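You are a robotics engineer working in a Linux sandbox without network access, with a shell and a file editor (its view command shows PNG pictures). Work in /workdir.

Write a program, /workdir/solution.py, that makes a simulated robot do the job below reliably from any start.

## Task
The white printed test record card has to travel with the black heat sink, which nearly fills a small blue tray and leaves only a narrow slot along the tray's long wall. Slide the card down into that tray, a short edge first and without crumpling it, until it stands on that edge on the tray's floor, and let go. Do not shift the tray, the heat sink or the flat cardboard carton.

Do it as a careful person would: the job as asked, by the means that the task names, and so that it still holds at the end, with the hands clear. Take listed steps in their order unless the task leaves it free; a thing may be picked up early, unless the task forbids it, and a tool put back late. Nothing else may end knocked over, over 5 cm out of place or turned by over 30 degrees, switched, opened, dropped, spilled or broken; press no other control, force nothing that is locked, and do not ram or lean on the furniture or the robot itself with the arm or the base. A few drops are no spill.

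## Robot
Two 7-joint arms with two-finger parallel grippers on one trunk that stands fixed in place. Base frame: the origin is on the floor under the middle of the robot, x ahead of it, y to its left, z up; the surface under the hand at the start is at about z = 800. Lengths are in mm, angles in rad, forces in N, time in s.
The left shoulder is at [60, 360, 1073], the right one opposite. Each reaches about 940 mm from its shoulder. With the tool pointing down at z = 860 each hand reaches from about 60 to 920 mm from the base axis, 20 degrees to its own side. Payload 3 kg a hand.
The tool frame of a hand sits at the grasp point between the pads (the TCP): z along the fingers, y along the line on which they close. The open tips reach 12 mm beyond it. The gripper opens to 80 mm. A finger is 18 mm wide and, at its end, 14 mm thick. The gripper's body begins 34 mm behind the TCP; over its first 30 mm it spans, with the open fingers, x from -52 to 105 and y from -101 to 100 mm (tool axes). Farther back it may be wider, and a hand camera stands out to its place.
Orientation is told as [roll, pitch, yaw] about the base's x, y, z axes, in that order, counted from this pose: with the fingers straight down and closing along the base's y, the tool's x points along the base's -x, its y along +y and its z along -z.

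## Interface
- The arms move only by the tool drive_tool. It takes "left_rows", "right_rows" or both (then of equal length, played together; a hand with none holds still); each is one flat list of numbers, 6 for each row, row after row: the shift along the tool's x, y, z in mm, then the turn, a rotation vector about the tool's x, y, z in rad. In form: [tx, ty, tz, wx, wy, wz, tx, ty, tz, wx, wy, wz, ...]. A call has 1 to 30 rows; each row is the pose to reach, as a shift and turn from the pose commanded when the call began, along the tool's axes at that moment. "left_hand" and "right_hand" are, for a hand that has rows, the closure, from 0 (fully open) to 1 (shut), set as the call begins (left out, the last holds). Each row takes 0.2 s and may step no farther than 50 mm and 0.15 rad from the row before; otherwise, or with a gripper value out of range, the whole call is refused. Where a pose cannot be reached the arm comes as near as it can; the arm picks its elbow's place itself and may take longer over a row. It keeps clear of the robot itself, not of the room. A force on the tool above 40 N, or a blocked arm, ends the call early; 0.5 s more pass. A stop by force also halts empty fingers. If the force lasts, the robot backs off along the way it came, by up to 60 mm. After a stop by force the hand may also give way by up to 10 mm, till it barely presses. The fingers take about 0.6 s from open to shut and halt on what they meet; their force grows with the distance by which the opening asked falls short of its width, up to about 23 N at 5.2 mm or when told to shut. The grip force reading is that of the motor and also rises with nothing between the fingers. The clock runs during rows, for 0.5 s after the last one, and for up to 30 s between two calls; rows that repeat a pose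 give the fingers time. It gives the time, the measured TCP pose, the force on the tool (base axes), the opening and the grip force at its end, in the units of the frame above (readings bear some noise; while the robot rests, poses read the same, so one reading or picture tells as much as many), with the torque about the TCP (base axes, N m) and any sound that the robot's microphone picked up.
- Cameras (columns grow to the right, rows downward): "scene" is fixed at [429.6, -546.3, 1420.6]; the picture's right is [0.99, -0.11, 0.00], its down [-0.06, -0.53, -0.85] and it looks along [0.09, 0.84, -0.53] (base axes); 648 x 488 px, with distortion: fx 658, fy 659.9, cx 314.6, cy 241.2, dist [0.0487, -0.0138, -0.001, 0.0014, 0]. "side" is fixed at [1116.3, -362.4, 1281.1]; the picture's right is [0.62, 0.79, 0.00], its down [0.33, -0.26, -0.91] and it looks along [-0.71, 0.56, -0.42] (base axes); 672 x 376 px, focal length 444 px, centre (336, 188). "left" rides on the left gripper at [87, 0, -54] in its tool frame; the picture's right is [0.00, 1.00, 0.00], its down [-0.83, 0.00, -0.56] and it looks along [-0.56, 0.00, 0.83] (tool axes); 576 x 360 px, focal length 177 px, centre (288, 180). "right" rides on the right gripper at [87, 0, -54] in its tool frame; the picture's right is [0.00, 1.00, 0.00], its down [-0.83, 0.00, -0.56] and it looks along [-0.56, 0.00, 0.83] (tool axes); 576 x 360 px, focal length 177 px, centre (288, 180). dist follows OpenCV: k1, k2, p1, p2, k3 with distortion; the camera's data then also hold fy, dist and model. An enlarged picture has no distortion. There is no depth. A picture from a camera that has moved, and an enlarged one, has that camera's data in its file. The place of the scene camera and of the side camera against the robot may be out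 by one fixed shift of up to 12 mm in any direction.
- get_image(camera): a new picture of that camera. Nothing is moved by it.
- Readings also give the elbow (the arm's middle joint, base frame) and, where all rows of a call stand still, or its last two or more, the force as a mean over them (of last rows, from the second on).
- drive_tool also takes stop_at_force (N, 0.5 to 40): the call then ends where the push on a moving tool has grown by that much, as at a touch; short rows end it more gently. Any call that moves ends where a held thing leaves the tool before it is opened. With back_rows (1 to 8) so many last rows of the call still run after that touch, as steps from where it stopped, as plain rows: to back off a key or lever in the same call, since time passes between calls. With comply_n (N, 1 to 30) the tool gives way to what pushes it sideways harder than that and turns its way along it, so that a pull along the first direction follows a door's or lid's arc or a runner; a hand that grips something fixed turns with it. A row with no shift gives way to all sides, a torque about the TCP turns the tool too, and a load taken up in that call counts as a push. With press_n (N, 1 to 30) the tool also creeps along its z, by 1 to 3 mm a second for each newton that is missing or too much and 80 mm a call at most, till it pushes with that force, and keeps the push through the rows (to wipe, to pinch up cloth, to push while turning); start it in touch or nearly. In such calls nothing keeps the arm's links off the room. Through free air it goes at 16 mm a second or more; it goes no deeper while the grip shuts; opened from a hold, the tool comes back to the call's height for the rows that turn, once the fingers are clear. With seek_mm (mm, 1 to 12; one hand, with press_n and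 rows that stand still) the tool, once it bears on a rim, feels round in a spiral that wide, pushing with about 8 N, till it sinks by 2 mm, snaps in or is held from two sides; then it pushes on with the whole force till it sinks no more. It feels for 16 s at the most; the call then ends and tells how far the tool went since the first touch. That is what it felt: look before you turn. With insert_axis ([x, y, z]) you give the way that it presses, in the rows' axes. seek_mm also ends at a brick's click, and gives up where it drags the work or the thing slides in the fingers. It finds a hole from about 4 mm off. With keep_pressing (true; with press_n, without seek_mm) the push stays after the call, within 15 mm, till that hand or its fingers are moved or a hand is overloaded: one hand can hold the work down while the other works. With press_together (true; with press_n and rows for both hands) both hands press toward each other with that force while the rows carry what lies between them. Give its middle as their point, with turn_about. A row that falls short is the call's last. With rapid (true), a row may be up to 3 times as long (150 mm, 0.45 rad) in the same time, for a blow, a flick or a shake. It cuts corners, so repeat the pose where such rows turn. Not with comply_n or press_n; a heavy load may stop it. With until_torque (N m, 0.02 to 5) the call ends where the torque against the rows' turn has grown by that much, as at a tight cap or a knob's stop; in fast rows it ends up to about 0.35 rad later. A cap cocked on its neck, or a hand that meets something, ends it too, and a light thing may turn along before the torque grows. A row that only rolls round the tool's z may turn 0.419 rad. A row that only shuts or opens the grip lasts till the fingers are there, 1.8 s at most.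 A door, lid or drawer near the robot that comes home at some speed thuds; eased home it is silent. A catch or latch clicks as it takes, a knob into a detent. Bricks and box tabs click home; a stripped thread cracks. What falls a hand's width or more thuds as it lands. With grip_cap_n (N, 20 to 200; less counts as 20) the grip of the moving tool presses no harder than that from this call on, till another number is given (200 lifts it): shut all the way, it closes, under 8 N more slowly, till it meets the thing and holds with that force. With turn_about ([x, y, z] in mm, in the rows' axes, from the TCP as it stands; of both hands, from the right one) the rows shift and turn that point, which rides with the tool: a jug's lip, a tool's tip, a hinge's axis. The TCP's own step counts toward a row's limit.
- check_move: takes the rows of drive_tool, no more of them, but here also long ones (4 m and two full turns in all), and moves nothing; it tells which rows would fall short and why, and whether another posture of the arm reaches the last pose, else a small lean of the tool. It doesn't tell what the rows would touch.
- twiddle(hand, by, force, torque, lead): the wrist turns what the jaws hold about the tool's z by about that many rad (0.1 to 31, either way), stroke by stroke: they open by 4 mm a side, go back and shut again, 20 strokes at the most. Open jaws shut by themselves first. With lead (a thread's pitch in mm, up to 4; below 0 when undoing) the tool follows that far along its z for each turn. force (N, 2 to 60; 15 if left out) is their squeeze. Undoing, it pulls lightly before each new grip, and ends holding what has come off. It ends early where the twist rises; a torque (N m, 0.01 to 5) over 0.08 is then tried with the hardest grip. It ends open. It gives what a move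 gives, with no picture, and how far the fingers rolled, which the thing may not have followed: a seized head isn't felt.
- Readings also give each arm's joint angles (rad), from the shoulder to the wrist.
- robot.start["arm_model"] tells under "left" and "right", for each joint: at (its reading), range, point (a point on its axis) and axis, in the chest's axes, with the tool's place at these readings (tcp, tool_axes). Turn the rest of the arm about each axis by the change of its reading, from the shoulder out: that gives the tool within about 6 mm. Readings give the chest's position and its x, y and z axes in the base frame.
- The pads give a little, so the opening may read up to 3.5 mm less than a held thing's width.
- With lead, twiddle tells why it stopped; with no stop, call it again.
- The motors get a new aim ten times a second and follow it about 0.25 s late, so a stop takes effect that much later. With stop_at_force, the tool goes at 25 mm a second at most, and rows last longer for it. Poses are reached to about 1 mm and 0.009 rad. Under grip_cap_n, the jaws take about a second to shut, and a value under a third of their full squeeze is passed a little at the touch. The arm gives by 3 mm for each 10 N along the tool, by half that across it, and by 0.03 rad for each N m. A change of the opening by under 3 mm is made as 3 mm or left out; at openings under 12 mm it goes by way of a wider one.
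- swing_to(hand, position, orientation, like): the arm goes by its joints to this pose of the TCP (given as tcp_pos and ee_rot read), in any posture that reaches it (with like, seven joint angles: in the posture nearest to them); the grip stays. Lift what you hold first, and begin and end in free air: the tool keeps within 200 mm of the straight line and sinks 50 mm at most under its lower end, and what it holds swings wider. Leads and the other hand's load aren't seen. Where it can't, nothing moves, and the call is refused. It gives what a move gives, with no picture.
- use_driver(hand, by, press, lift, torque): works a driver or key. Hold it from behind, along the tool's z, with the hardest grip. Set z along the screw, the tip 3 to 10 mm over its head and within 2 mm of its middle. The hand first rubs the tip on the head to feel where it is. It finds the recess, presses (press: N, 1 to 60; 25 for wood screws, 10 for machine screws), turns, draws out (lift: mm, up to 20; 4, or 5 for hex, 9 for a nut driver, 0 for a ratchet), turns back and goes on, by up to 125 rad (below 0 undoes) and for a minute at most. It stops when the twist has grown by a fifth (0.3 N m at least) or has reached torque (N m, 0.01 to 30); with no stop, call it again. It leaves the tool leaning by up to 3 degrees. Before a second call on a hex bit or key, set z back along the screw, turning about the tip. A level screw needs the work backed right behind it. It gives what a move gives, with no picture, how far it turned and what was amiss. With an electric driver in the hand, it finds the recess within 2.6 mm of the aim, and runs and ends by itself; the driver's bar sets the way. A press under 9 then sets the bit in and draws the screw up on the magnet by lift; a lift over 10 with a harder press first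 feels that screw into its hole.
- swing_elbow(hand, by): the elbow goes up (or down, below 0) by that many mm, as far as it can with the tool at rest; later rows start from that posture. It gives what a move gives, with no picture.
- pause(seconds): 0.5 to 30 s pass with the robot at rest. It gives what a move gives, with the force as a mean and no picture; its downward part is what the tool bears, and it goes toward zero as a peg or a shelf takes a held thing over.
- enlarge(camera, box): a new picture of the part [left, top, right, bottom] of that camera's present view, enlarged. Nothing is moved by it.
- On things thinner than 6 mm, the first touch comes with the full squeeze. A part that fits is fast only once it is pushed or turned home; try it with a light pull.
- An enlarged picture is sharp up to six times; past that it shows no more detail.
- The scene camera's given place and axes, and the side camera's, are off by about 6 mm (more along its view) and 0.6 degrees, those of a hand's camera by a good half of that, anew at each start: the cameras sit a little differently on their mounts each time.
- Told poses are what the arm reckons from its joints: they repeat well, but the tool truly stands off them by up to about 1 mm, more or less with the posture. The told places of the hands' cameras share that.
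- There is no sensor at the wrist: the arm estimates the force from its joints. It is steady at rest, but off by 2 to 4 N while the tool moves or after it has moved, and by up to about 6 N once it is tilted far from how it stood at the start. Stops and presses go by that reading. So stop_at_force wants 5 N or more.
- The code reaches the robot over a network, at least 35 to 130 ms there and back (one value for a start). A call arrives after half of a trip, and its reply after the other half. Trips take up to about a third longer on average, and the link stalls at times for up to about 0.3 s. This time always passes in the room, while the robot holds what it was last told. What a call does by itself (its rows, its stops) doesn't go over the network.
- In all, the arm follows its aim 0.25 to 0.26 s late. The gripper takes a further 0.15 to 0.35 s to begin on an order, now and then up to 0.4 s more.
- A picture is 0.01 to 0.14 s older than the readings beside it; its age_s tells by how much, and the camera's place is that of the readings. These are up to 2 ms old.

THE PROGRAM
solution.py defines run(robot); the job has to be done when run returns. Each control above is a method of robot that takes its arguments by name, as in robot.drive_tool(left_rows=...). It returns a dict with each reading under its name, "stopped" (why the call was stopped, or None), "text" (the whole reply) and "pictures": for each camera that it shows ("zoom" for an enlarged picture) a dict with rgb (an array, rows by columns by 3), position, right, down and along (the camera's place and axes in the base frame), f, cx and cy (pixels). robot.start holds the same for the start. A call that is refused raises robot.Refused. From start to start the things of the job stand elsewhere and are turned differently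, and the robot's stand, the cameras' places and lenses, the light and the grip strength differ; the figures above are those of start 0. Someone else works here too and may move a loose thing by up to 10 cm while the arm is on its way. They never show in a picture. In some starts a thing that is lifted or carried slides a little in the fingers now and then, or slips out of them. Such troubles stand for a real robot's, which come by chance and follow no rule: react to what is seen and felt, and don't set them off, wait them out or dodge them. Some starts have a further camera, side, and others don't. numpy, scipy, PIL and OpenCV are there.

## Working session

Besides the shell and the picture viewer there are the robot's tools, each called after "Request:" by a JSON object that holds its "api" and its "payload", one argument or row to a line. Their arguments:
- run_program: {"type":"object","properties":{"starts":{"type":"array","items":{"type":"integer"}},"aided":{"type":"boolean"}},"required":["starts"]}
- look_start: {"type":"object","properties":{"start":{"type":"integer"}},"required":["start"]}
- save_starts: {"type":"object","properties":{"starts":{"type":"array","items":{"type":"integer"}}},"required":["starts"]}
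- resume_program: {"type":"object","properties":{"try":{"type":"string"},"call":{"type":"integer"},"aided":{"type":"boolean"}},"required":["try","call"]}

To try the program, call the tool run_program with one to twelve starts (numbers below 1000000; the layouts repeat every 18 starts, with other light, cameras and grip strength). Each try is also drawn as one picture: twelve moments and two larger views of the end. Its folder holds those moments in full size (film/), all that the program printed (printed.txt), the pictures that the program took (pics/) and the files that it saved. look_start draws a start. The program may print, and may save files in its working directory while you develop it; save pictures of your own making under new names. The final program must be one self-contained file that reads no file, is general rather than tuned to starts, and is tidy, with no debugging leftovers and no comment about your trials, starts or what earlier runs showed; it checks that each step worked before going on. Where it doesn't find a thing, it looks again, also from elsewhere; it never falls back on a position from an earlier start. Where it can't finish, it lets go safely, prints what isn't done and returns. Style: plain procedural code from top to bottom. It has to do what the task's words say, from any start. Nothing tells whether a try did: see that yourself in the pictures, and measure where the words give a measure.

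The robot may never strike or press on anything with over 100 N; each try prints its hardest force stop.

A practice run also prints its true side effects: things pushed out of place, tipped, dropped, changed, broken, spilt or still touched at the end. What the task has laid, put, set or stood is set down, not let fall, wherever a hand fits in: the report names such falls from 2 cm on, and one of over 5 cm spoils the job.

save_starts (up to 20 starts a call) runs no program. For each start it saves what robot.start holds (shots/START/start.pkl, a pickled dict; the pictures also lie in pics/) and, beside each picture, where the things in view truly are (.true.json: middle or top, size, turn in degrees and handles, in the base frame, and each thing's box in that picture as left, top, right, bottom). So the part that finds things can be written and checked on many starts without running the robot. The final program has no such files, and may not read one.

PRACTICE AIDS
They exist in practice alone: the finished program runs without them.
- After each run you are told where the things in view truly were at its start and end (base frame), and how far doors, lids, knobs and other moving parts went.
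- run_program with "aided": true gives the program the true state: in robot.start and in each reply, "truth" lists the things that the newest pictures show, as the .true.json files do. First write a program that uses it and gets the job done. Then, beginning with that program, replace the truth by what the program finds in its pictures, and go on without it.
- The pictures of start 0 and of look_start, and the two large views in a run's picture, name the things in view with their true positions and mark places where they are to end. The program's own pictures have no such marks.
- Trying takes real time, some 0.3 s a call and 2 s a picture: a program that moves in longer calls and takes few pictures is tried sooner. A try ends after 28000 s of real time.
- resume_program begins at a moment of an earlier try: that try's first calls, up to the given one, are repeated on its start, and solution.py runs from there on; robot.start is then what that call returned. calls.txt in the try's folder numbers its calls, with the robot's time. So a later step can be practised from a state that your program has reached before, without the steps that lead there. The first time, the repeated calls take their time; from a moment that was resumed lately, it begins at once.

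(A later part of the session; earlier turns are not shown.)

```bash
cd /workdir && cat src/c_find* src/d_move*
```

```text
# ---------------------------------------------------------------- finding the things

def spot_bench(pictures):
    """The bench's front edge as a place whose angle points along it to the right, and the
    distances from there to the bench's left (below zero) and right end.

    The top is much brighter than the floor. Its front edge is the longest such step that has the
    right shoulder on its dark side; the ends are sought square to it.
    """
    shoulder = SHOULDER["right"][:2]
    points = grid(750, 750, 4.0) + [640, 510]
    steps = []
    for picture in pictures:
        colours, free = sample(picture, level_frame([*shoulder, 0], BENCH_Z), points)
        light = np.log(whiteness(colours) + 20)
        slope = gradients(light, 1.0)
        strength = np.linalg.norm(slope, axis=-1)
        broad = np.sum(gradients(light, 6.0) * slope, axis=-1) / (strength + 1e-6)
        edge = shrink(free, 3) & (strength > 0.07) & (broad > 0.02) & (blueness(colours) < 25)
        steps.append((points[edge], slope[edge]))

    def longest_edge(views, angle, low, high):
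        """The weight and offset of the strongest straight edge that brightens toward the angle."""
        places, slopes = (np.concatenate(part) for part in zip(*views))
        rise = slopes @ heading(angle)
        square = rise > 0.94 * np.linalg.norm(slopes, axis=1)
        offsets = np.arange(low, high, 2.0)
        votes = np.histogram(places[square] @ heading(angle), offsets, weights=rise[square])[0]
        votes = cv2.GaussianBlur(votes.astype(np.float32)[None], (0, 0), 1.5)[0]
        return votes.max(), offsets[votes.argmax()] + 1

    inward = max(np.radians(np.arange(-20, 100, 0.25)),
                 key=lambda angle: sum(longest_edge([view], angle, 300, 850)[0] for view in steps))
    front = longest_edge(steps, inward, 300, 850)
    left = longest_edge(steps, inward - np.pi / 2, -900, 0)
    right = longest_edge(steps, inward + np.pi / 2, -1000, -200)
    if front[0] < 5:
        return None
    return dict(edge=np.r_[shoulder + front[1] * heading(inward), inward - np.pi / 2],
                left=left[1] if left[0] > 2 else -900.0, right=-right[1] if right[0] > 2 else 1000.0)


def on_bench(bench, points):
    """Level points as distances along the bench's front edge and inward from it."""
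    return turned(points - bench["edge"][:2], -bench["edge"][2])


def from_bench(bench, points):
    return turned(np.asarray(points, float), bench["edge"][2]) + bench["edge"][:2]


def bench_margin(bench, points):
    """How far level points lie inside the bench's front edge and ends."""
    along, inward = np.moveaxis(on_bench(bench, points), -1, 0)
    return np.minimum(inward, np.minimum(along - bench["left"], bench["right"] - along))


def refine_edge(picture, bench, along):
    """The bench with its front edge trued up on a close picture of the stretch about `along`."""
    points = np.stack([np.arange(-220.0, 221, 5), np.zeros(89)], axis=1)
    normals = np.tile([0.0, 1.0], (len(points), 1))
    frame = level_frame([*from_bench(bench, [along, 0]), bench["edge"][2]], BENCH_Z)
    frame, found = fit_edges(picture, frame, points, normals, whiteness, (14, 4))
    place = frame_place(frame)
    if found.sum() < 30 or abs(wrap(place[2] - bench["edge"][2])) > 0.07:
        return bench
    return dict(bench, edge=np.r_[place[:2] - along * heading(place[2]), place[2]])


def spot_tray(picture, centre, reach):
    """The score and place of the best match for a blue rim round a dark grey middle."""
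    step = 4.0
    points = grid(reach, reach, step)
    colours, free = sample(picture, level_frame([*centre, 0], BENCH_Z + RIM_HEIGHT), points)
    blue = free & (blueness(colours) > 20 + 0.2 * colours[..., 2])
    dark = free & ~blue & (colours.max(axis=-1) < 150)
    rim = outline((TRAY + TRAY_INSIDE) / 2, step)[0]
    around = outline(TRAY + 20, step)[0]
    middle = grid(*(SINK / 2 - 8), step).reshape(-1, 2)
    best = 0.0, None
    for angle in np.radians(np.arange(-90, 90, 5)):
        score = (average_over(blue, rim, angle, step) ** 2 * average_over(dark, middle, angle, step)
                 * (1 - 0.5 * average_over(blue, around, angle, step)))
        cell = np.unravel_index(score.argmax(), score.shape)
        if score[cell] > best[0]:
            best = score[cell], np.r_[points[cell] + centre, angle]
    return best


def fit_tray(picture, guess):
    """The frame of the tray's rim as this picture has it, or None where it is not near the guess."""
    outer, inner = outline(TRAY, 3.0, inset=3), outline(TRAY_INSIDE, 3.0, inset=11)
    points, normals = np.r_[outer[0], inner[0]], np.r_[outer[1], -inner[1]]
    frame = level_frame(guess, BENCH_Z + RIM_HEIGHT)
    frame = match_edges(picture, frame, points, normals, bright_blue, 25, np.radians(np.arange(-6, 7, 1.5)))
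    frame, found = fit_edges(picture, frame, points, normals, bright_blue, (3, 2, 1.5), free_depth=True)
    support = side_support(normals, found)
    if support.min() < 0.15 or support.mean() < 0.45 or abs(frame[0][2] - BENCH_Z - RIM_HEIGHT) > DEPTH_DOUBT:
        return None
    return frame


def fit_sink(picture, rim):
    """How far the heat sink's middle lies beside the middle of the tray's rim, or None."""
    points, normals = outline(SINK - 1, 3.0, inset=3)
    frame = moved_frame(rim, [0, 0, SINK_HEIGHT - RIM_HEIGHT], 0)
    frame = match_edges(picture, frame, points, normals, greyness, 12, [0.0])
    frame, found = fit_edges(picture, frame, points, normals, greyness, (3, 2))
    aside = (frame[0] - rim[0]) @ rim[1][:, 1]
    return aside if found.mean() > 0.4 and 2 < abs(aside) < 10.5 else None


def fit_upright_card(picture, guess, reach, swing, hidden=0.0):
    """The frame (x down its length) of an upright card as this picture has it, and the share of
    its edges that is found. Its lowest `hidden` mm are inside the tray."""
    points, normals = outline(CARD, 3.0, inset=3)
    shown = points[:, 0] <= CARD[0] / 2 - hidden
    points, normals = points[shown], normals[shown]
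    angles = np.arange(-swing, swing + 0.01, 0.025)
    frame = match_edges(picture, guess, points, normals, whiteness, reach, angles)
    frame, found = fit_edges(picture, frame, points, normals, whiteness, (3, 2, 1.5), free_depth=not hidden)
    ends, sides = (side_support(normals, found)[first::2] for first in (0, 1))
    return frame, found.mean() * (ends.max() > 0.25) * (sides.max() > 0.5)


def spot_card(picture, centre, reach):
    """The score and place of the best match for a pale, sharp-edged card lying on the bench."""
    step = 3.0
    points = grid(reach, reach, step)
    colours, free = sample(picture, level_frame([*centre, 0], BENCH_Z), points)
    white = whiteness(colours)
    pale = ~free | ((white > 0.7 * colours.max(axis=-1)) & (white > 110))
    slope = (gradients(white, 0.8) - gradients(white, 3.0)) * shrink(free, 2)[..., None]
    border, normals = outline(CARD, step, inset=4)
    face = grid(*(CARD / 2 - 6), 2 * step).reshape(-1, 2)
    best = 0.0, None
    for angle in np.radians(np.arange(-90, 90, 4)):
        sides = []
        for turn in np.arange(4) * np.pi / 2:
            rise = slope @ heading(angle + turn) - 0.5 * np.abs(slope @ heading(angle + turn + np.pi / 2))
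            side = border[normals @ heading(turn) > 0.5]
            sides.append(average_over(np.tanh(np.maximum(rise, 0) / 3), side, angle, step))
        score = np.tensordot([0.25, 0.375, 0.25, 0.125], np.sort(sides, axis=0), 1)
        score *= average_over(pale, face, angle, step) ** 2
        cell = np.unravel_index(score.argmax(), score.shape)
        if score[cell] > best[0]:
            best = score[cell], np.r_[points[cell] + centre, angle]
    return best


def fit_lying_card(picture, guess, sides=3):
    """The exact place of a card that lies near the guess, or None where fewer of its sides are there."""
    points, normals = outline(CARD, 4.0, inset=4)
    frame = level_frame(guess, BENCH_Z)
    frame, found = fit_edges(picture, frame, points, normals, whiteness, (10, 4), free_depth=sides > 1)
    support = side_support(normals, found)
    cornered = sides == 1 or min(support[0::2].max(), support[1::2].max(), np.sort(support)[-sides]) > 0.25
    if not cornered or support.sum() < 0.3 + 0.45 * sides or abs(frame[0][2] - BENCH_Z) > DEPTH_DOUBT:
        return None
    return frame_place(frame)


def find_clutter(picture, bench, tray, card):
    """Level points at which something other than card, tray and carton breaks the smooth bench top:
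    all of them, and those of tall things."""
    step = 2.0
    points = grid(450, 450, step) + card[:2]
    colours, free = sample(picture, level_frame([0, 0, 0], BENCH_Z), points)
    light = np.log(cv2.GaussianBlur(whiteness(colours), (0, 0), 0.8) + 20)
    dent = cv2.morphologyEx(light, cv2.MORPH_BLACKHAT, np.ones((7, 7), np.uint8))
    stack = np.concatenate([corners(tray, size + 30, BENCH_Z + height)
                            for size, height in ((CARTON, 0), (CARTON, FLOOR_HEIGHT), (TRAY, RIM_HEIGHT))])
    eye = picture["position"]
    cast = eye[:2] + (stack[:, :2] - eye[:2]) * (eye[2] - BENCH_Z) / (eye[2] - stack[:, 2:])
    hidden = np.zeros(free.shape, np.uint8)
    cv2.fillConvexPoly(hidden, cv2.convexHull(((cast - points[0, 0]) / step).astype(np.int32)), 1)
    open_top = shrink(free, 4) & (hidden == 0) & (bench_margin(bench, points) > 20)
    open_top &= box_distance(points, card, CARD) > 6
    low, tall = open_top & (dent > 0.22), open_top & (blueness(colours) > 45)
    return [np.unique(np.rint(points[mask] / 10), axis=0) * 10 for mask in (low | tall, tall)]


# ---------------------------------------------------------------- moving the arms

def middle_yaw(hand, position):
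    """The yaw at which the wrist is in the middle of its range, with the tool at that position."""
    offset = position[..., :2] - SHOULDER[hand][:2]
    return np.arctan2(offset[..., 1], offset[..., 0]) + FREE_YAW[hand]


def unwound(hand, pose):
    """The pose with its yaw counted within the wrist's range."""
    middle = middle_yaw(hand, pose)
    return np.r_[pose[:5], middle + wrap(pose[5] - middle)]


def hand_pose(hand):
    return unwound(hand, np.r_[readings[hand + "_tcp_pos"], readings[hand + "_ee_rot"]])


def wrist(hand, poses):
    """At these poses: the middle of the wrist, the fingers' direction and the wrist's axis, which points
    to the arm's right."""
    fingers = tool_axes(poses.reshape(-1, 6))[:, :, 2].reshape(poses.shape[:-1] + (3,))
    flange = poses[..., :3] - 207 * fingers
    axis = np.cross(fingers, flange - SHOULDER[hand])
    axis /= np.linalg.norm(axis, axis=-1, keepdims=True)
    return flange - 88 * np.cross(axis, fingers), fingers, axis


def stretch(hand, poses):
    return np.linalg.norm(wrist(hand, poses)[0] - SHOULDER[hand], axis=-1)


def in_reach(hand, poses, longest=703):
    """Whether the arm reaches these poses without stretching, folding or rolling to its ends."""
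    length = stretch(hand, poses)
    return (length > 280) & (length < longest) & (np.abs(poses[..., 5] - middle_yaw(hand, poses)) < 2.6)


def in_steps(poses, step, turn):
    """The poses after the first, with enough between them that none is over `step` or `turn` from the last."""
    steps = []
    for a, b in zip(poses, poses[1:]):
        count = int(max(np.linalg.norm(b[:3] - a[:3]) / step, np.abs(b[3:] - a[3:]).sum() / turn)) + 1
        steps += list(np.linspace(a, b, count + 1)[1:])
    return steps


def kept_in_reach(hand, waypoints):
    """A way through free air from the hand's pose, drawn toward the shoulder where it is out of reach."""
    way = in_steps([hand_pose(hand)] + list(waypoints), 40, 0.12)
    for index, pose in enumerate(way[:-1]):
        back = SHOULDER[hand][:2] - pose[:2]
        options = pose + np.arange(0, 200, 5)[:, None] * np.r_[back / np.linalg.norm(back), 0, 0, 0, 0]
        way[index] = options[in_reach(hand, options).argmax()]
    return way


def drive(robot, hand, waypoints, step=45.0, turn=0.13, gap=None, rest=0, **options):
    """Move a hand through poses, by at most `step` and `turn` a row. Gives why it stopped, or None."""
    poses = in_steps([hand_pose(hand)] + list(waypoints), step, turn)
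    poses = np.array(poses + poses[-1:] * rest)
    if gap is not None:
        options[hand + "_hand"] = 1 - gap / 80
    begin = hand_pose(hand)
    for part in np.array_split(poses, (len(poses) + 29) // 30):
        axes = tool_axes(begin)
        turns = Rotation.from_matrix(axes.T @ tool_axes(part)).as_rotvec()
        rows = np.c_[(part[:, :3] - begin[:3]) @ axes, turns]
        readings.update(robot.drive_tool(**{hand + "_rows": rows.ravel().tolist()}, **options))
        if readings["stopped"]:
            return readings["stopped"]
        begin = part[-1]
    return None


def has_arrived(hand, pose, within=4.0):
    now = hand_pose(hand)
    angle = Rotation.from_matrix(tool_axes(now).T @ tool_axes(pose)).magnitude()
    return np.linalg.norm(now[:3] - pose[:3]) < within and angle < within / 100


def raised(pose, by):
    return pose + [0, 0, by, 0, 0, 0]


def travel(robot, hand, pose, gap=None):
    """Take an empty hand to a pose by a way over everything on the bench. Tells whether it got there."""
    now = hand_pose(hand)
    way = [raised(end, TRAVEL_Z - end[2]) for end in (now, pose) if end[2] < TRAVEL_Z - 20]
    for _ in range(2):
        drive(robot, hand, kept_in_reach(hand, way + [pose]), gap=gap)
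        if readings["stopped"] or has_arrived(hand, pose):
            break
        way = []
    return has_arrived(hand, pose)


def viewing_pose(hand, eye, target):
    """The pose that puts the hand's camera at `eye`, with the target clear above the fingers."""
    sight = target - eye
    pitch = 0.42 - np.arctan2(np.hypot(*sight[:2]), -sight[2])
    pose = np.array([0, 0, 0, 0, pitch, np.arctan2(sight[1], sight[0])])
    pose[:3] = eye - tool_axes(pose) @ HAND_CAMERA
    return unwound(hand, pose)


def overhead_pose(hand, target, facing, height):
    """A pose that looks down on the target, drawn toward the shoulder as far as the reach demands."""
    back = SHOULDER[hand][:2] - target[:2]
    for retreat in range(0, 500, 20):
        eye = target[:2] - 0.35 * height * heading(facing) + retreat * back / np.linalg.norm(back)
        pose = viewing_pose(hand, np.r_[eye, target[2] + height], target)
        if in_reach(hand, pose):
            break
    return pose
```

```bash
cd /workdir && cat src/e0_survey* src/e_drag*
```

```text
# ---------------------------------------------------------------- looking round

def best_spot(spot, pictures, centre, reach):
    """The best place that `spot` finds in the pictures, or None; it stops at a clear match."""
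    best = 0.5, None
    for picture in pictures:
        best = max(best, spot(picture, centre, reach), key=lambda match: match[0])
        if best[0] > 0.8:
            break
    return best[1]


def survey(robot):
    """The bench and the rough places of tray and card, from the first pictures or from new viewpoints."""
    pictures = {camera: with_free_view(picture, camera) for camera, picture in robot.start["pictures"].items()}
    ahead = np.array([700.0, 50.0])
    bench = tray = card = None
    for yaw in (0.0, 0.7, -0.7, None):
        in_order = [pictures[camera] for camera in ("left", "scene", "right", "side") if camera in pictures]
        bench = bench or spot_bench([pictures[hand] for hand in SHOULDER])
        tray = best_spot(spot_tray, in_order, ahead, 550) if tray is None else tray
        card = best_spot(spot_card, in_order, ahead, 550) if card is None else card
        if yaw is None or (bench and tray is not None and card is not None):
            break
        for hand, side in (("left", 250), ("right", -200)):
            travel(robot, hand, np.array([520, side, 1130, 0, -0.15, yaw]))
        pictures = {camera: take_picture(robot, camera) for camera in pictures}
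    if not bench or tray is None:
        raise Unfinished("the bench and the tray are not to be seen")
    return bench, tray, from_bench(bench, [250, 150]) if card is None else card[:2]


def rim_corners(tray, margin):
    return corners(tray, TRAY + 2 * margin, BENCH_Z + RIM_HEIGHT)


def measure_tray(robot, bench, guess):
    """The tray's place, turned so that its y runs from the slot to the heat sink, and the y of
    the heat sink's face at the slot. The left hand looks from above."""
    for turn, height in ((0, 200), (0, 240), (-np.pi / 2, 220), (np.pi / 4, 260)):
        target = np.r_[guess[:2], BENCH_Z + RIM_HEIGHT]
        travel(robot, "left", overhead_pose("left", target, bench["edge"][2] + turn, height), 80)
        view = take_picture(robot, "left")
        place = best_spot(spot_tray, [view], guess[:2], 300)
        if place is None:
            continue
        guess = place
        picture = close_up(robot, "left", view, rim_corners(guess, 25))
        rim = fit_tray(picture, guess)
        aside = None if rim is None else fit_sink(picture, rim)
        if aside is not None:
            return frame_place(rim) + [0, 0, np.pi * (aside < 0)], abs(aside) - SINK[1] / 2
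    raise Unfinished("the slot beside the heat sink is not to be seen")


# ---------------------------------------------------------------- dragging the card to the edge

def card_on_bench(bench, card):
    """The card's middle along and inward of the front edge, and its turn from square to that edge."""
    return np.r_[on_bench(bench, card[:2]), wrap(card[2] - bench["edge"][2] - np.pi / 2, np.pi)]


def grasp_stretch(bench, tray):
    """The stretch of the front edge at which the right hand has room to take the card from the side."""
    carton_end = on_bench(bench, corners(tray, CARTON, BENCH_Z)[:, :2])[:, 0].max()
    low = min(max(carton_end + 125, 190), bench["right"] - 75)
    return low, min(max(low + 40, 320), bench["right"] - 75)


def ready_to_grasp(bench, tray, card):
    along, inward, askew = card_on_bench(bench, card)
    low, high = grasp_stretch(bench, tray)
    return low - 15 < along < high + 30 and abs(CARD[0] / 2 - inward - OVERHANG - 2) < 8 and abs(askew) < 0.12


def plan_route(bench, tray, card, clutter):
    """Places for the card, closely spaced: by a corner to a free spot, and from there out over the edge
    while it turns square, so that no jutting part comes back and catches on the edge. The route is
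    short and keeps clear of other things."""
    along, inward, askew = card_on_bench(bench, card)
    low, high = grasp_stretch(bench, tray)
    out = CARD[0] / 2 - OVERHANG
    last_turn = np.clip(askew, -0.9, 0.9)
    run_up = out + 58 * abs(last_turn)
    if inward < CARD @ np.abs(heading(askew)) / 2:
        run_up = np.clip(inward, out, run_up)
    keys = []
    for goal in np.linspace(low, high, 4):
        spot = [goal, run_up]
        for corner in [spot] + list(grid(250, 150, 50).reshape(-1, 2) + [goal, 220]):
            keys.append([[along, inward, askew], [*corner, askew], [*spot, askew], [*spot, last_turn],
                         [goal, out, 0]])
    keys = np.array(keys)
    lengths = np.linalg.norm(np.diff(keys, axis=1) * [1, 1, 100], axis=-1)
    keys = np.concatenate([from_bench(bench, keys[..., :2]), keys[..., 2:] + card[2] - askew], axis=-1)
    places = np.linspace(keys[:, :-1], keys[:, 1:], 9, axis=2)[:, :, 1:]
    rim = places[..., None, :2] + turned(outline(CARD, 25)[0], places[..., None, 2])
    crowding = 3 * np.maximum(25 - box_distance(rim, tray, CARTON).min(axis=-1), 0)
    crowding += 0.3 * np.maximum(125 - box_distance(places[..., :2], tray, CARTON), 0)
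    if len(clutter):
        crowding += 2 * np.maximum(15 - box_distance(clutter, places[..., None, :], CARD).min(axis=-1), 0)
    best = np.sum(lengths * (1 + crowding.mean(axis=-1) / 10), axis=1).argmin()
    legs = [np.linspace(a, b, int(length / 12) + 2)[1:]
            for a, b, length in zip(keys[best], keys[best, 1:], lengths[best]) if length > 0.5]
    return np.concatenate([card[None]] + legs)


def pressing_poses(route, holds):
    """Tool poses, by hold and place on the route. A hold is where the fingertips press, in the
    card's axes, the tool's yaw from the card's and its pitch."""
    pitch = holds[:, None, 3]
    yaw = route[:, 2] + holds[:, None, 2]
    forward = FINGERTIP * np.sin(pitch) - 8 * np.sign(pitch) * np.cos(pitch)
    position = route[:, :2] + turned(holds[:, None, :2], route[:, 2]) + forward[..., None] * heading(yaw)
    z = BENCH_Z + FINGERTIP * np.cos(pitch) + 8 * np.abs(np.sin(pitch))
    return np.stack(np.broadcast_arrays(position[..., 0], position[..., 1], z, 0, pitch, yaw), axis=-1)


def room_for_arm(hand, poses, tray, tall):
    """By how much the gripper's body and the wrist stay clear of what stands on the bench."""
    body = outline(np.array([157.0, 202.0]), 35)[0] - [26.5, 0]
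    hull = poses[..., None, :2] + turned(body, poses[..., None, 5])
    room = box_distance(hull, tray, CARTON).min(axis=-1)
    if len(tall):
        room = np.minimum(room, cKDTree(tall).query(hull, distance_upper_bound=60)[0].min(axis=-1))
    middle, fingers, axis = wrist(hand, poses)
    motor = middle + 85 * axis
    forearm = motor + 0.15 * (SHOULDER[hand] + [0, 0, 200] - motor)
    for ball in (poses[..., :3] - 130 * fingers, poses[..., :3] - 207 * fingers, middle, motor, forearm):
        beside = np.maximum(box_distance(ball[..., :2], tray, TRAY), 0)
        above = ball[..., 2] - BENCH_Z
        room = np.minimum(room, np.minimum(np.hypot(beside, np.maximum(above - RIM_HEIGHT, 0)), above) - 60)
    return room


def plan_drag(bench, tray, route, tall, shunned):
    """The hand, finger gap and hold that take the card farthest along the route, and over how many of
    its places. Tilted fingers reach farther but dig in unless they are pulled straight. Tool yaws near
    the shunned ones are a last resort."""
    yaws = route[0, 2] % (np.pi / 12) + np.arange(-15, 17) * np.pi / 12
    lengthwise, crosswise = (-62, -50, -35, -26, -15, 0, 15, 26, 35, 50, 62), (-41, -32, -18, 0, 18, 32, 41)
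    holds = np.array(list(product(lengthwise, crosswise, yaws - route[0, 2], (0, 0.25, 0.48, 0.6))))
    turn = np.abs(route[:, 2] - route[0, 2])
    steps = np.diff(route[:, :2], axis=0, prepend=route[:1, :2])
    best = -np.inf, None
    for hand, gap in product(("right", "left"), (78.0, 62.0, 0.0)):
        spread = (gap / 2 + 7) * heading(holds[:, 2] + np.pi / 2)
        tips = np.stack([holds[:, :2] - spread, holds[:, :2] + spread], axis=1)
        on_card = -box_distance(tips, np.zeros(3), CARD).max(axis=1)
        usable = (on_card > 9) & in_reach(hand, pressing_poses(route[:1], holds), 712)[:, 0]
        if not usable.any():
            continue
        poses = pressing_poses(route, holds[usable])
        tips = route[:, None, :2] + turned(tips[usable, None], route[:, None, 2])
        room, length = room_for_arm(hand, poses, tray, tall), stretch(hand, poses)
        good = in_reach(hand, poses, 712) & (room > 12) & (bench_margin(bench, tips).min(axis=-1) > 16)
        pulling = np.sum(steps * heading(poses[..., 5]), axis=-1) > -2
        good &= (turn < 0.02) | ((gap > 0) & (poses[..., 4] == 0))
        good &= (poses[..., 4] == 0) | (pulling & (length > 590))
        count = np.cumprod(good, axis=1).sum(axis=1)
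        least_room = np.minimum.accumulate(room, axis=1)[np.arange(len(count)), count - 1]
        merit = count / 2 + 4 * (gap > 70) * turn[count - 1] - 2 * (gap == 0) - 3 * (hand == "left")
        merit += np.minimum(on_card[usable], 18) / 3 + np.minimum(least_room, 40) / 12
        merit -= np.interp(holds[usable, 3], [0, 0.25, 0.48, 0.6], [0, 1.5, 4, 14])
        merit -= np.maximum(length[:, 0] - 698, 0) / 2 + 0.2 * np.abs(poses[:, 0, 5] - hand_pose(hand)[5])
        for yaw in shunned:
            merit -= 30 * (np.abs(wrap(poses[:, 0, 5] - yaw)) < 0.7)
        merit[count < 2] = -np.inf
        if merit.max() > best[0]:
            best = merit.max(), (hand, gap, holds[usable][merit.argmax()], count[merit.argmax()])
    if best[1] is None:
        raise Unfinished("no hand can press on the card where it lies")
    return best[1]


def still_at(robot, hand, card, sides):
    """The card's place as that hand's camera has it from so many of its sides, or None where it has moved."""
    seen = fit_lying_card(take_picture(robot, hand), card, sides)
    if seen is None or np.linalg.norm(seen[:2] - card[:2]) > 18 or abs(wrap(seen[2] - card[2])) > 0.08:
        return None
    return np.r_[seen[:2], card[2] + wrap(seen[2] - card[2])]


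def touch_card(robot, hand, card, pose):
    """Lower the fingertips on to the card. Tells whether they rest on it, at the bench's height."""
    if still_at(robot, hand, card, 2) is None:
        return False
    drive(robot, hand, [raised(pose, 8)], step=12)
    touched = drive(robot, hand, [raised(pose, -12)], step=4, stop_at_force=6)
    if not touched or abs(hand_pose(hand)[2] - pose[2]) > 5:
        return False
    return still_at(robot, hand, card, 1) is not None


def drag_card(robot, bench, tray, card, picture, shunned):
    """One stroke of the fingertips along the card's route. Gives where the card should be after it.
    The yaw of a stroke that fails joins the shunned ones."""
    clutter, tall = find_clutter(picture, bench, tray, card)
    route = plan_route(bench, tray, card, clutter)
    hand, gap, hold, count = plan_drag(bench, tray, route, tall, shunned)
    poses = pressing_poses(route[:count], hold[None])[0]
    if hand == "left":
        travel(robot, "right", PARKED["right"])
    pressing = travel(robot, hand, raised(poses[0], 30), gap) and touch_card(robot, hand, card, poses[0])
    if pressing:
        poses[:, 2] = hand_pose(hand)[2]
        press = dict(press_n=DRAG_FORCE, insert_axis=(-tool_axes(poses[0])[2]).tolist())
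        drive(robot, hand, [poses[0]], rest=3, **press)
        pressing = not drive(robot, hand, poses[1:], step=14, turn=0.07, **press)
    if not pressing:
        shunned.append(poses[0, 5])
    drive(robot, hand, [raised(hand_pose(hand), 35)], step=15)
    if hand == "left":
        travel(robot, hand, PARKED[hand])
    return route[count - 1] if pressing else card


def look_for_card(robot, bench, guess):
    """The card's place and the picture that shows it: near the guess at first, then anywhere."""
    for facing in bench["edge"][2] + np.array([0, np.pi / 2, np.pi]):
        for _ in range(2):
            travel(robot, "right", overhead_pose("right", np.r_[guess[:2], BENCH_Z], facing, 250), 80)
            picture = take_picture(robot, "right")
            score, place = spot_card(picture, guess[:2], 260)
            card = fit_lying_card(picture, place) if score > 0.3 else None
            if card is not None:
                return card, picture
            pictures = [picture, take_picture(robot, "scene"), take_picture(robot, "left")]
            place = best_spot(spot_card, pictures, from_bench(bench, [100, 250]), 600)
            if place is None:
                break
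            guess = place
    raise Unfinished("the card is not to be seen on the bench")


def bring_card_to_edge(robot, bench, tray, guess):
    """Drag the card till a short edge juts over the front edge. Gives the trued bench and the card's place."""
    card, shunned = None, []
    for _ in range(12):
        before = card
        card, picture = look_for_card(robot, bench, guess)
        bench = refine_edge(picture, bench, np.clip(card_on_bench(bench, card)[0], *grasp_stretch(bench, tray)))
        if ready_to_grasp(bench, tray, card):
            return bench, card
        if before is not None and np.linalg.norm(card[:2] - before[:2]) > 20:
            shunned.clear()
        guess = drag_card(robot, bench, tray, card, picture, shunned)
    raise Unfinished("the card does not follow the fingers to the bench's edge")
```

```bash
cd /workdir && cat src/f_grasp* src/g_insert* src/h_run* src/z_dev*
```

```text
# ---------------------------------------------------------------- taking the card

def holding_pose(bench, card, rise=0.0, lift=0.0, ahead=0.0):
    """The right hand's pose on the card's jutting end, with the card risen by an angle about its
    far edge, and that edge lifted and moved inward."""
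    inward = bench["edge"][2] + np.pi / 2 + card_on_bench(bench, card)[2]
    length = CARD[0] - GRIP_DEPTH
    position = card[:2] + (CARD[0] / 2 + ahead - length * np.cos(rise)) * heading(inward)
    z = BENCH_Z + lift + length * np.sin(rise)
    return unwound("right", np.r_[position, z, np.pi / 2 - rise, 0, inward - np.pi / 2])


def rising_way(bench, card):
    """The poses that stand the card up with its far edge low over the bench."""
    rises = np.linspace(0, np.pi / 2, 15)
    return [holding_pose(bench, card, rise, 25 + 15 * rise, 20 * rise) for rise in rises]


def withdraw_from_edge(robot, bench, card):
    """Take the open, level right hand back from the bench's edge and turn it down again above it."""
    way = [holding_pose(bench, card, rise, lift, -55) for rise, lift in ((0, 0), (0, 130), (0.8, 120))]
    drive(robot, "right", way, gap=40)


def take_card(robot, bench, card):
    """Pinch the jutting end of the card by its faces. Gives the place that it is taken from, or None."""
    above = holding_pose(bench, card, 0, 90, -55)
    drive(robot, "right", [holding_pose(bench, card, 0.8, 120, -55), raised(above, 40), above], gap=40)
    if not has_arrived("right", above):
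        raise Unfinished("the right hand does not get level with the card")
    seen = still_at(robot, "right", card, 3)
    if seen is not None:
        card = (card + seen) / 2
        before, grip = holding_pose(bench, card, 0, 0, -55), holding_pose(bench, card)
        drive(robot, "right", [before], step=30)
        if has_arrived("right", before):
            drive(robot, "right", [grip], step=10, stop_at_force=9)
        if has_arrived("right", grip):
            drive(robot, "right", [grip], gap=0, rest=5)
            if readings["right_finger_gap"] < 3:
                return card
    withdraw_from_edge(robot, bench, card)
    return None


def carry(robot, waypoints, **options):
    """Move the held card. Tells whether it got there without a stop."""
    stopped = drive(robot, "right", waypoints, **options)
    if stopped and "left the tool" in stopped:
        raise Dropped("the card has slipped out of the fingers")
    return not stopped


def carry_far(robot, waypoints):
    return carry(robot, kept_in_reach("right", waypoints), step=25)


def lay_back(robot, bench, card):
    """Lay the held card on the bench as it was taken, and let go."""
    way = rising_way(bench, card)[::-1]
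    now = hand_pose("right")
    height = max(now[2], BENCH_Z + RIM_HEIGHT + CLEARANCE + CARD[0] - GRIP_DEPTH) if now[3] < 0.3 else now[2]
    way = [pose for pose in way if pose[3] >= now[3] - 0.3]
    carry_far(robot, [raised(now, height - now[2]), raised(way[0], max(height - way[0][2], 0))] + way)
    carry(robot, [holding_pose(bench, card, 0, 1)], step=5, stop_at_force=7)
    drive(robot, "right", [hand_pose("right")], gap=40, rest=5)
    withdraw_from_edge(robot, bench, card)


# ---------------------------------------------------------------- standing the card in the slot

def watch_slot(robot, bench, tray):
    """Put the left camera aslant behind the tray, where it sees rim and card. Gives its view."""
    target = np.r_[tray[:2] - 30 * heading(tray[2] + np.pi / 2), BENCH_Z + RIM_HEIGHT + 50]
    eye = target + np.r_[300 * heading(bench["edge"][2] + 0.75 * np.pi), 110]
    travel(robot, "left", viewing_pose("left", eye, target), 80)
    return take_picture(robot, "left")


def standing_frame(rim, aside, height, lean):
    """The frame of a card whose foot is `aside` of the rim's middle and `height` over the tray's
    floor, and which leans toward the heat sink. Its y is the one that the right hand can give it."""
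    origin, axes = rim
    down = -axes @ [0, np.sin(lean), np.cos(lean)]
    across = axes[:, 0] * np.sign(axes[:2, 0] @ heading(hand_pose("right")[5]))
    foot = origin + axes @ [0, aside, FLOOR_HEIGHT - RIM_HEIGHT + height]
    return foot - CARD[0] / 2 * down, np.stack([down, across, np.cross(down, across)], axis=1)


def held_frame(hold):
    """The card's frame, from its frame in the right tool's axes."""
    pose = hand_pose("right")
    return pose[:3] + tool_axes(pose) @ hold[0], tool_axes(pose) @ hold[1]


def pose_for(hold, frame):
    """The right hand's pose that gives the held card that frame."""
    axes = frame[1] @ hold[1].T
    angles = Rotation.from_matrix(axes @ FINGERS_DOWN).as_euler("xyz")
    return unwound("right", np.r_[frame[0] - axes @ hold[0], angles])


def slot_picture(robot, view, tray, card_frame):
    """A close picture of the tray's rim and of the room that the card is expected in."""
    room = card_frame[0] + corners(np.zeros(3), CARD + 50, 0) @ card_frame[1].T
    return close_up(robot, "left", view, np.r_[rim_corners(tray, 15), room])


def see_hold(picture, hold, reach, swing, hidden=0.0):
    """The card's frame in the right tool's axes as the picture has it, or None where it is not held."""
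    frame, support = fit_upright_card(picture, held_frame(hold), reach, swing, hidden)
    pose = hand_pose("right")
    seen = (frame[0] - pose[:3]) @ tool_axes(pose), tool_axes(pose).T @ frame[1]
    in_fingers = abs(seen[0][1]) < 14 and seen[0][2] < CARD[0] / 2 + FINGERTIP + 8
    return seen if support > 0.5 and in_fingers else None


def foot_error(frame, goal):
    """How far the corners of the card's lower edge are from where they should be."""
    foot = corners(np.zeros(3), CARD, 0)[:2]
    return np.linalg.norm(frame[0] - goal[0] + foot @ (frame[1] - goal[1]).T, axis=1).max()


def lower_into_slot(robot, view, tray, sink_face, hold):
    """Line the card up over the slot and lower it till its foot is at the tray's floor.

    Rim and card come from the same camera at rest, so that its errors cancel. Gives "down", or
    what is amiss: "tray" (not where it was), "lost" (the card) or "blocked".
    """
    depth = RIM_HEIGHT - FLOOR_HEIGHT
    entry = (sink_face - TRAY_INSIDE[1] / 2) / 2 - 1
    for _ in range(6):
        picture = slot_picture(robot, view, tray, held_frame(hold))
        rim, hold = fit_tray(picture, tray), see_hold(picture, hold, 45, 0.6)
        if rim is None or hold is None:
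            return "tray" if rim is None else "lost"
        goal = standing_frame(rim, entry, depth + 14, 0)
        if foot_error(held_frame(hold), goal) < 3:
            break
        pose = pose_for(hold, goal)
        if not carry(robot, [raised(pose, max(hand_pose("right")[2] - pose[2], 0)), pose], step=10, turn=0.06):
            return "blocked"
    else:
        return "blocked"
    for aside, height, lean in ((entry, 25, 0), (sink_face - 4.5, 7, 0.045), (sink_face - 4.5, 1.5, 0.045)):
        free = carry(robot, [pose_for(hold, standing_frame(rim, aside, height, lean))], step=5, stop_at_force=6)
        picture = slot_picture(robot, view, tray, held_frame(hold))
        hold = see_hold(picture, hold, 20, 0.2, hidden=depth + 12 - height)
        if hold is None:
            return "lost"
        if foot_error(held_frame(hold), standing_frame(rim, sink_face - 4.5, 1.0, 0.045)) < 3:
            return "down"
        if not free:
            break
    return "blocked"


def let_go(robot, tray):
    """Ease the standing card over on to the heat sink, so that its foot does not skid, and lift off."""
    pose = hand_pose("right")
    over = pose + np.r_[6 * heading(tray[2] + np.pi / 2), 0, 0, 0, 0]
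    drive(robot, "right", [pose], gap=12, rest=4)
    drive(robot, "right", [over], step=1.2)
    for gap in (16, 22, 50):
        drive(robot, "right", [over], gap=gap, rest=3)
    drive(robot, "right", [raised(over, GRIP_DEPTH + 37)], step=15)


def stands_in_slot(robot, view, tray, sink_face):
    """Whether the left camera sees the card stand on the tray's floor, leaning on either side of the slot."""
    rim = level_frame(tray, BENCH_Z + RIM_HEIGHT)
    picture = slot_picture(robot, view, tray, standing_frame(rim, sink_face, 0, 0))
    rim = fit_tray(picture, tray)
    if rim is None:
        return False
    wall, depth = -TRAY_INSIDE[1] / 2, RIM_HEIGHT - FLOOR_HEIGHT
    for aside in np.linspace(sink_face - 1, wall + 1, 8):
        for lean in np.arctan2([sink_face - aside, wall - aside], [SINK_HEIGHT - FLOOR_HEIGHT, depth]):
            expected = standing_frame(rim, aside, 0, lean)
            frame, support = fit_upright_card(picture, expected, 10, 0.025, hidden=depth + 10)
            off = np.abs((frame[0] - expected[0]) @ expected[1])
            if support > 0.7 and off[0] < 4 and off[1] < 11:
                return True
    return False


def carry_into_slot(robot, view, tray, sink_face, way):
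    """Stand the held card up along the way, carry it over the slot and lower it. Tells whether it is down."""
    hold = np.array([0, 0, CARD[0] / 2 - GRIP_DEPTH]), np.array([[0.0, -1, 0], [0, 0, -1], [1, 0, 0]])
    rim = level_frame(tray, BENCH_Z + RIM_HEIGHT)
    over = pose_for(hold, standing_frame(rim, sink_face - 9, RIM_HEIGHT - FLOOR_HEIGHT + CLEARANCE, 0))
    way = way + [raised(way[-1], over[2] - way[-1][2]), over]
    if not carry(robot, way[:1], step=10) or not carry_far(robot, way):
        return False
    for _ in range(4):
        outcome = lower_into_slot(robot, view, tray, sink_face, hold)
        if outcome != "blocked":
            break
        now = hand_pose("right")
        if not carry_far(robot, [raised(now, over[2] - now[2]), over]):
            break
    return outcome == "down"


def place_card(robot, bench, tray, sink_face, card):
    """Take the card and stand it in the slot, or else lay it back. Tells whether it stands there."""
    view = watch_slot(robot, bench, tray)
    if fit_tray(close_up(robot, "left", view, rim_corners(tray, 25)), tray) is None:
        return False
    card = take_card(robot, bench, card)
    if card is None:
        return False
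    try:
        if carry_into_slot(robot, view, tray, sink_face, rising_way(bench, card)):
            let_go(robot, tray)
        else:
            lay_back(robot, bench, card)
    except Dropped as trouble:
        print("Looking again:", trouble)
        drive(robot, "right", [raised(hand_pose("right"), GRIP_DEPTH + 37)], step=15)
    except robot.Refused:
        lay_back(robot, bench, card)
    return stands_in_slot(robot, view, tray, sink_face)


def run(robot):
    readings.update(robot.start)
    try:
        bench, tray, guess = survey(robot)
        for _ in range(4):
            tray, sink_face = measure_tray(robot, bench, tray)
            travel(robot, "left", PARKED["left"])
            bench, card = bring_card_to_edge(robot, bench, tray, guess)
            if place_card(robot, bench, tray, sink_face, card):
                print("The card stands in the slot.")
                break
            guess = card[:2]
        else:
            print("Not done: the card does not stand in the slot.")
    except (Unfinished, robot.Refused) as trouble:
        print("Not done:", trouble)
    for hand in ("left", "right"):
        travel(robot, hand, PARKED[hand])


LOG=[]
_print=print
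def print(*a): LOG.append(' '.join(str(x) for x in a))
U=np.array([1,-1,0])/2**.5; V=np.array([1,1,0])/2**.5
def tr(name,r):
    for t in r.get('truth',[]):
        if t['name']==name: return t
def show(tag,h='right'):
    r=readings; p=hand_pose(h)
    print(tag,h[0],'t=%.1f'%r['clock'],'uvz %.1f %.1f %.1f'%(p[:3]@U,p[:3]@V,p[2]),np.round(p[3:],3),'F',r[h+'_contact_force'],'gap',r[h+'_finger_gap'],'q',np.round(r[h+'_joint angles'],2).tolist(),'el',round(r[h+'_elbow'][2]),(r['stopped'] or '')[:200])
_drive=drive
def drive(robot,hand,waypoints,**kw):
    r=_drive(robot,hand,waypoints,**kw)
    e=hand_pose(hand)-waypoints[-1]
    show('  drive e%.1f/%.3f'%(np.linalg.norm(e[:3]),np.abs(e[3:]).max()),hand)
    extra=[l for l in readings['text'].split('\n') if not l.startswith(('left_','right_','chest','clock','right joints','left joints','stopped','hardest','stops so'))]
    if extra: print('     TEXT',extra)
    return r
class Spy:
    def __init__(s,r): s.r=r; s.last=r.start; s.n=0; s.tray=None
    def __getattr__(s,k):
        f=getattr(s.r,k)
        if k not in ('get_image','enlarge'): return f
        def g(**kw):
            o=f(**kw); s.last=o; c=tr('test record card',o)
            t=tr('small blue tray',o)
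            if t and s.tray is not None and np.linalg.norm(np.array(t['centre'])-s.tray)>0.9: print('    TRAYMOVED',t['centre'],s.tray)
            if t: s.tray=np.array(t['centre'])
            if c: print('    [%s %s] true card uvz %.0f %.0f %.0f yaw %.0f tilt %.0f z %s'%(k,kw['camera'],np.array(c['centre'])@U,np.array(c['centre'])@V,c['centre'][2],c['yaw'],c['tilt'],c['foot_top_z']))
            return o
        return g
_fl=fit_lying_card
def fit_lying_card(p,g,sides=3):
    c=_fl(p,g,sides); print('    lying card',None if c is None else 'uv %.1f %.1f yaw %.1f'%(c[:2]@U[:2],c[:2]@V[:2],np.degrees(c[2]))); return c
_re=refine_edge
def refine_edge(p,b,a):
    n=_re(p,b,a); print('    edge v %.1f ang %.2f'%(from_bench(n,[a,0])@V[:2],np.degrees(n['edge'][2])),'KEPT' if n is b else ''); return n
_pd=plan_drag
def plan_drag(b,t,r,tall,sh):
    o=_pd(b,t,r,tall,sh); print('    drag',o[0],o[1],np.round(o[2],2),o[3],len(r),'tall',len(tall)); return o
_fc=find_clutter
def find_clutter(*a):
    o=_fc(*a); print('    clutter',len(o[0]),len(o[1]),[(int(p@U[:2]),int(p@V[:2])) for p in o[0][::max(1,len(o[0])//6)]]); return o
uvz=lambda p: '%.1f %.1f %.1f'%(p@U,p@V,p[2])
_ft=fit_tray
def fit_tray(p,g):
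    f=_ft(p,g); print('    tray',None if f is None else uvz(f[0])+' yaw %.2f'%np.degrees(frame_place(f)[2])); return f
_fs=fit_sink
def fit_sink(p,g):
    f=_fs(p,g); print('    sink',f); return f
_fu=fit_upright_card
def fit_upright_card(p,g,reach,swing,hidden=0.0):
    f,s=_fu(p,g,reach,swing,hidden)
    if swing>0.03 or s>0.6: print('    upright',uvz(f[0]),'rot %.1f lean %.1f'%(np.degrees(f[1][:,0]@U),-np.degrees(np.arcsin(f[1][:,0]@V))),'support %.2f'%s)
    return f,s
_sb=spot_bench
def spot_bench(p):
    b=_sb(p); print('    bench',b and ('%.1f %.2f'%(b['edge'][:2]@V[:2],np.degrees(b['edge'][2])),b['left'],b['right'])); return b
_run=run
def run(robot):
    t=tr('small blue tray',robot.start)
    if t: print('true tray',uvz(np.array(t['centre'])))
    try: _run(Spy(robot))
    except Exception:
        import traceback; LOG.append('Not done '+traceback.format_exc()); _print(LOG[-1])
    open('log.txt','w').write('\n'.join(LOG)); _print('\n'.join(l[:70]+l[175:260] for l in LOG if any(k in l for k in ('OUTCOME','Not done','stands in','TRAYMOVED','TEXT','None','slipped','limit','left the tool','blocked')))[-1200:])
```

```bash
cd /workdir && ls runs | tail -30; cat ed.py; cat lib.py; cat dev.py; cat summ.py
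```

```text
018_start228
019_start228
020_start228
021_start228
022_start361
022_start362
022_start364
022_start367
022_start369
022_start370
022_start371
022_start372
022_start373
022_start374
022_start376
022_start377
023_start371
024_start540
024_start541
024_start543
024_start546
024_start547
024_start548
024_start550
024_start551
024_start552
024_start554
024_start555
024_start556
025_start556
def sub(f,a,b):
    f='src/'+f; s=open(f).read(); assert s.count(a)==1,(f,s.count(a),a); open(f,'w').write(s.replace(a,b))
def func(f,name,new):
    import re
    f='src/'+f; s=open(f).read(); i=s.index('def '+name+'('); m=re.search(r'\n\n\n',s[i:]); j=i+m.start() if m else len(s)
    open(f,'w').write(s[:i]+new.strip('\n')+s[j:])
from dev import *
import dev
for n in ['a_head','b_pic','c_find','d_move','e0_survey','e_drag','f_grasp','g_insert']: exec(open('/workdir/src/'+n+'.py').read())
def lp(f):
    p=loadpic(f); p['free']=np.ones(p['rgb'].shape[:2],'u1'); return p
import json,pickle,glob,numpy as np,cv2
from PIL import Image
def load(s): return pickle.load(open(f'/workdir/shots/{s}/start.pkl','rb'))
def truth(s):
    T={}
    for f in glob.glob(f'/workdir/shots/{s}/pics/*.true.json'):
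        for t in json.load(open(f))['things']: T[t['name']]=t
    return T
def loadpic(png):
    p=json.load(open(png[:-4]+'.json'))
    p={k:(np.array(v) if isinstance(v,list) else v) for k,v in p.items()}
    p['rgb']=np.array(Image.open(png).convert('RGB'))
    return p
def project(p,P):
    d=np.asarray(P,float)-p['position']
    z=d@p['along']; x=d@p['right']/z; y=d@p['down']/z
    if 'dist' in p:
        k1,k2,p1,p2,k3=p['dist']; r2=x*x+y*y; g=1+r2*(k1+r2*(k2+r2*k3))
        x,y=x*g+2*p1*x*y+p2*(r2+2*x*x), y*g+p1*(r2+2*y*y)+2*p2*x*y
    return np.stack([p['cx']+p['f']*x,p['cy']+p.get('fy',p['f'])*y],-1),z
U=np.array([1,-1,0])/2**.5; V=np.array([1,1,0])/2**.5
def ortho(p,z=800,u=(-150,900),v=(250,1100),s=2):
    uu,vv=np.meshgrid(np.arange(*u,s),np.arange(*v,s)[::-1])
    P=uu[...,None]*U+vv[...,None]*V+[0,0,z]
    px,d=project(p,P); px[d<=0]=-9
    return cv2.remap(p['rgb'],(px[...,0]-.5).astype('f4'),(px[...,1]-.5).astype('f4'),cv2.INTER_LINEAR)
def montage(ims,n,path):
    h=max(i.shape[0] for i in ims); w=max(i.shape[1] for i in ims)
    M=np.zeros((h*((len(ims)+n-1)//n),w*n,3),'u1')
    for k,i in enumerate(ims): M[k//n*h:k//n*h+i.shape[0],k%n*w:k%n*w+i.shape[1]]=i
    Image.fromarray(M).save(path)
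import json,pickle,glob,sys
for s in sorted(int(x.split('/')[1]) for x in glob.glob('shots/*')):
    d=pickle.load(open(f'shots/{s}/start.pkl','rb'))
    T={}
    for f in glob.glob(f'shots/{s}/pics/*.true.json'):
        for t in json.load(open(f))['things']: T[t['name']]=t
    print(s,'L',d['left_tcp_pos'],d['left_ee_rot'],'R',d['right_tcp_pos'],d['right_ee_rot'],'chest',d['chest position'],'scene',d['pictures']['scene']['position'])
    for n,t in T.items(): print('    ',n,t.get('centre',t.get('top')),t['size'],t['yaw'],t.get('foot_top_z'))
```

```bash
cd /workdir && cut -c1-170 runs/024_start556/log.txt; ls runs/024_start556/pics | head -50; echo; grep -n -i "tray" runs/024_start550/log.txt | head -20; ls runs/024_start550/pics | head -30
```

```text
true tray 399.5 570.6 885.0
    bench ('406.9 -45.25', np.float64(-297.0), np.float64(593.0))
  drive e0.6/0.003 l t=11.3 uvz 407.2 567.0 1051.3 [ 0.     0.08  -0.792] F [-1.8, -1.3, -0.6] gap 80.0 q [0.23, 0.47, 0.2, 1.46, -0.12, 1.3, -0.35] el 1319 
    [get_image left] true card uvz 738 555 800 yaw -45 tilt 0 z [800.0, 800.0]
    [enlarge left] true card uvz 738 555 800 yaw -45 tilt 0 z [800.0, 800.0]
    tray 403.5 568.0 907.1 yaw -44.67
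    sink 7.288292652473852
  drive e2.2/0.005 l t=14.8 uvz -21.6 585.2 1131.3 [ 0.002 -0.004  0.005] F [-2.1, 0.6, -2.0] gap 80.0 q [-0.11, -0.68, -0.07, 2.54, -0.05, 1.27, -0.15] el 1370 
  drive e0.8/0.004 r t=17.5 uvz 671.5 503.2 1014.8 [ 0.004 -0.204 -0.176] F [0.4, -0.5, -0.3] gap 80.0 q [0.27, 0.85, 0.09, 0.98, -0.18, 1.14, 0.56] el 1221 
    [get_image right] true card uvz 738 555 800 yaw -45 tilt 0 z [800.0, 800.0]
    lying card None
    [get_image scene] true card uvz 738 555 800 yaw -45 tilt 0 z [800.0, 800.0]
    [get_image left] true card uvz 738 555 800 yaw -45 tilt 0 z [800.0, 800.0]
  drive e0.8/0.005 r t=25.8 uvz 667.2 510.0 1014.2 [-0.005 -0.209 -0.166] F [1.0, -1.4, -0.2] gap 80.0 q [0.28, 0.87, 0.09, 0.94, -0.19, 1.15, 0.56] el 1213 
    [get_image right] true card uvz 738 555 800 yaw -45 tilt 0 z [800.0, 800.0]
    lying card None
    [get_image scene] true card uvz 738 555 800 yaw -45 tilt 0 z [800.0, 800.0]
    [get_image left] true card uvz 738 555 800 yaw -45 tilt 0 z [800.0, 800.0]
  drive e0.5/0.004 r t=35.0 uvz 712.8 477.3 1015.5 [-0.002 -0.208  0.503] F [0.5, 1.2, 0.1] gap 80.0 q [0.08, 0.83, 0.26, 1.04, -0.15, 1.09, -0.21] el 1228 
    [get_image right] true card uvz 738 555 800 yaw -45 tilt 0 z [800.0, 800.0]
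    lying card None
    [get_image scene] true card uvz 738 555 800 yaw -45 tilt 0 z [800.0, 800.0]
    [get_image left] true card uvz 738 555 800 yaw -45 tilt 0 z [800.0, 800.0]
  drive e0.6/0.007 r t=43.4 uvz 713.0 477.2 1015.4 [ 0.007 -0.209  0.506] F [0.0, -0.2, -0.1] gap 80.0 q [0.08, 0.83, 0.26, 1.04, -0.14, 1.09, -0.22] el 1228 
    [get_image right] true card uvz 738 555 800 yaw -45 tilt 0 z [800.0, 800.0]
    lying card None
    [get_image scene] true card uvz 738 555 800 yaw -45 tilt 0 z [800.0, 800.0]
    [get_image left] true card uvz 738 555 800 yaw -45 tilt 0 z [800.0, 800.0]
  drive e0.9/0.007 r t=52.0 uvz 724.9 464.2 1018.6 [-0.003 -0.23   0.677] F [0.7, -0.2, -1.6] gap 80.0 q [0.01, 0.8, 0.3, 1.1, -0.13, 1.06, -0.42] el 1237 
    [get_image right] true card uvz 738 555 800 yaw -45 tilt 0 z [800.0, 800.0]
    lying card None
    [get_image scene] true card uvz 738 555 800 yaw -45 tilt 0 z [800.0, 800.0]
    [get_image left] true card uvz 738 555 800 yaw -45 tilt 0 z [800.0, 800.0]
  drive e1.0/0.004 r t=60.5 uvz 725.6 463.7 1017.0 [ 0.002 -0.241  0.672] F [1.0, -0.4, 0.8] gap 80.0 q [0.0, 0.8, 0.31, 1.12, -0.13, 1.04, -0.42] el 1238 
    [get_image right] true card uvz 738 555 800 yaw -45 tilt 0 z [800.0, 800.0]
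    lying card None
    [get_image scene] true card uvz 738 555 800 yaw -45 tilt 0 z [800.0, 800.0]
    [get_image left] true card uvz 738 555 800 yaw -45 tilt 0 z [800.0, 800.0]
Not done: the card is not to be seen on the bench
  drive e0.7/0.005 l t=69.3 uvz -21.0 586.4 1129.6 [ 0.002  0.005 -0.004] F [-3.1, -1.9, 0.7] gap 80.0 q [-0.11, -0.67, -0.07, 2.54, -0.05, 1.28, -0.16] el 1372 
  drive e0.9/0.002 r t=72.0 uvz 565.3 140.9 1129.4 [ 0.002 -0.002 -0.   ] F [0.7, -0.5, 0.2] gap 80.0 q [-0.11, -0.37, 0.22, 2.3, 0.08, 1.2, 0.06] el 1397 
000_left.json
000_left.png
000_right.json
000_right.png
000_scene.json
000_scene.png
000_side.json
000_side.png
003_left.json
003_left.png
004_zoom.json
004_zoom.png
008_right.json
008_right.png
009_scene.json
009_scene.png
010_left.json
010_left.png
013_right.json
013_right.png
014_scene.json
014_scene.png
015_left.json
015_left.png
018_right.json
018_right.png
019_scene.json
019_scene.png
020_left.json
020_left.png
023_right.json
023_right.png
024_scene.json
024_scene.png
025_left.json
025_left.png
028_right.json
028_right.png
029_scene.json
029_scene.png
030_left.json
030_left.png
033_right.json
033_right.png
034_scene.json
034_scene.png
035_left.json
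035_left.png

1:true tray 209.3 533.2 885.0
6:    tray 208.4 529.4 910.5 yaw -44.72
50:    tray None
54:    tray 208.6 529.4 910.3 yaw -44.78
64:    tray None
68:    tray 208.3 529.5 910.4 yaw -44.75
78:    tray None
82:    tray 208.4 529.3 910.3 yaw -44.76
92:    tray 205.2 530.6 910.1 yaw -44.39
102:    tray 206.0 530.5 910.1 yaw -44.61
106:    tray 206.6 530.7 909.6 yaw -44.51
124:    tray 205.6 530.8 910.4 yaw -44.32
000_left.json
000_left.png
000_right.json
000_right.png
000_scene.json
000_scene.png
000_side.json
000_side.png
003_left.json
003_left.png
004_zoom.json
004_zoom.png
008_right.json
008_right.png
012_left.json
012_left.png
016_left.json
016_left.png
026_right.json
026_right.png
029_right.json
029_right.png
032_right.json
032_right.png
038_right.json
038_right.png
041_left.json
041_left.png
042_zoom.json
042_zoom.png
```

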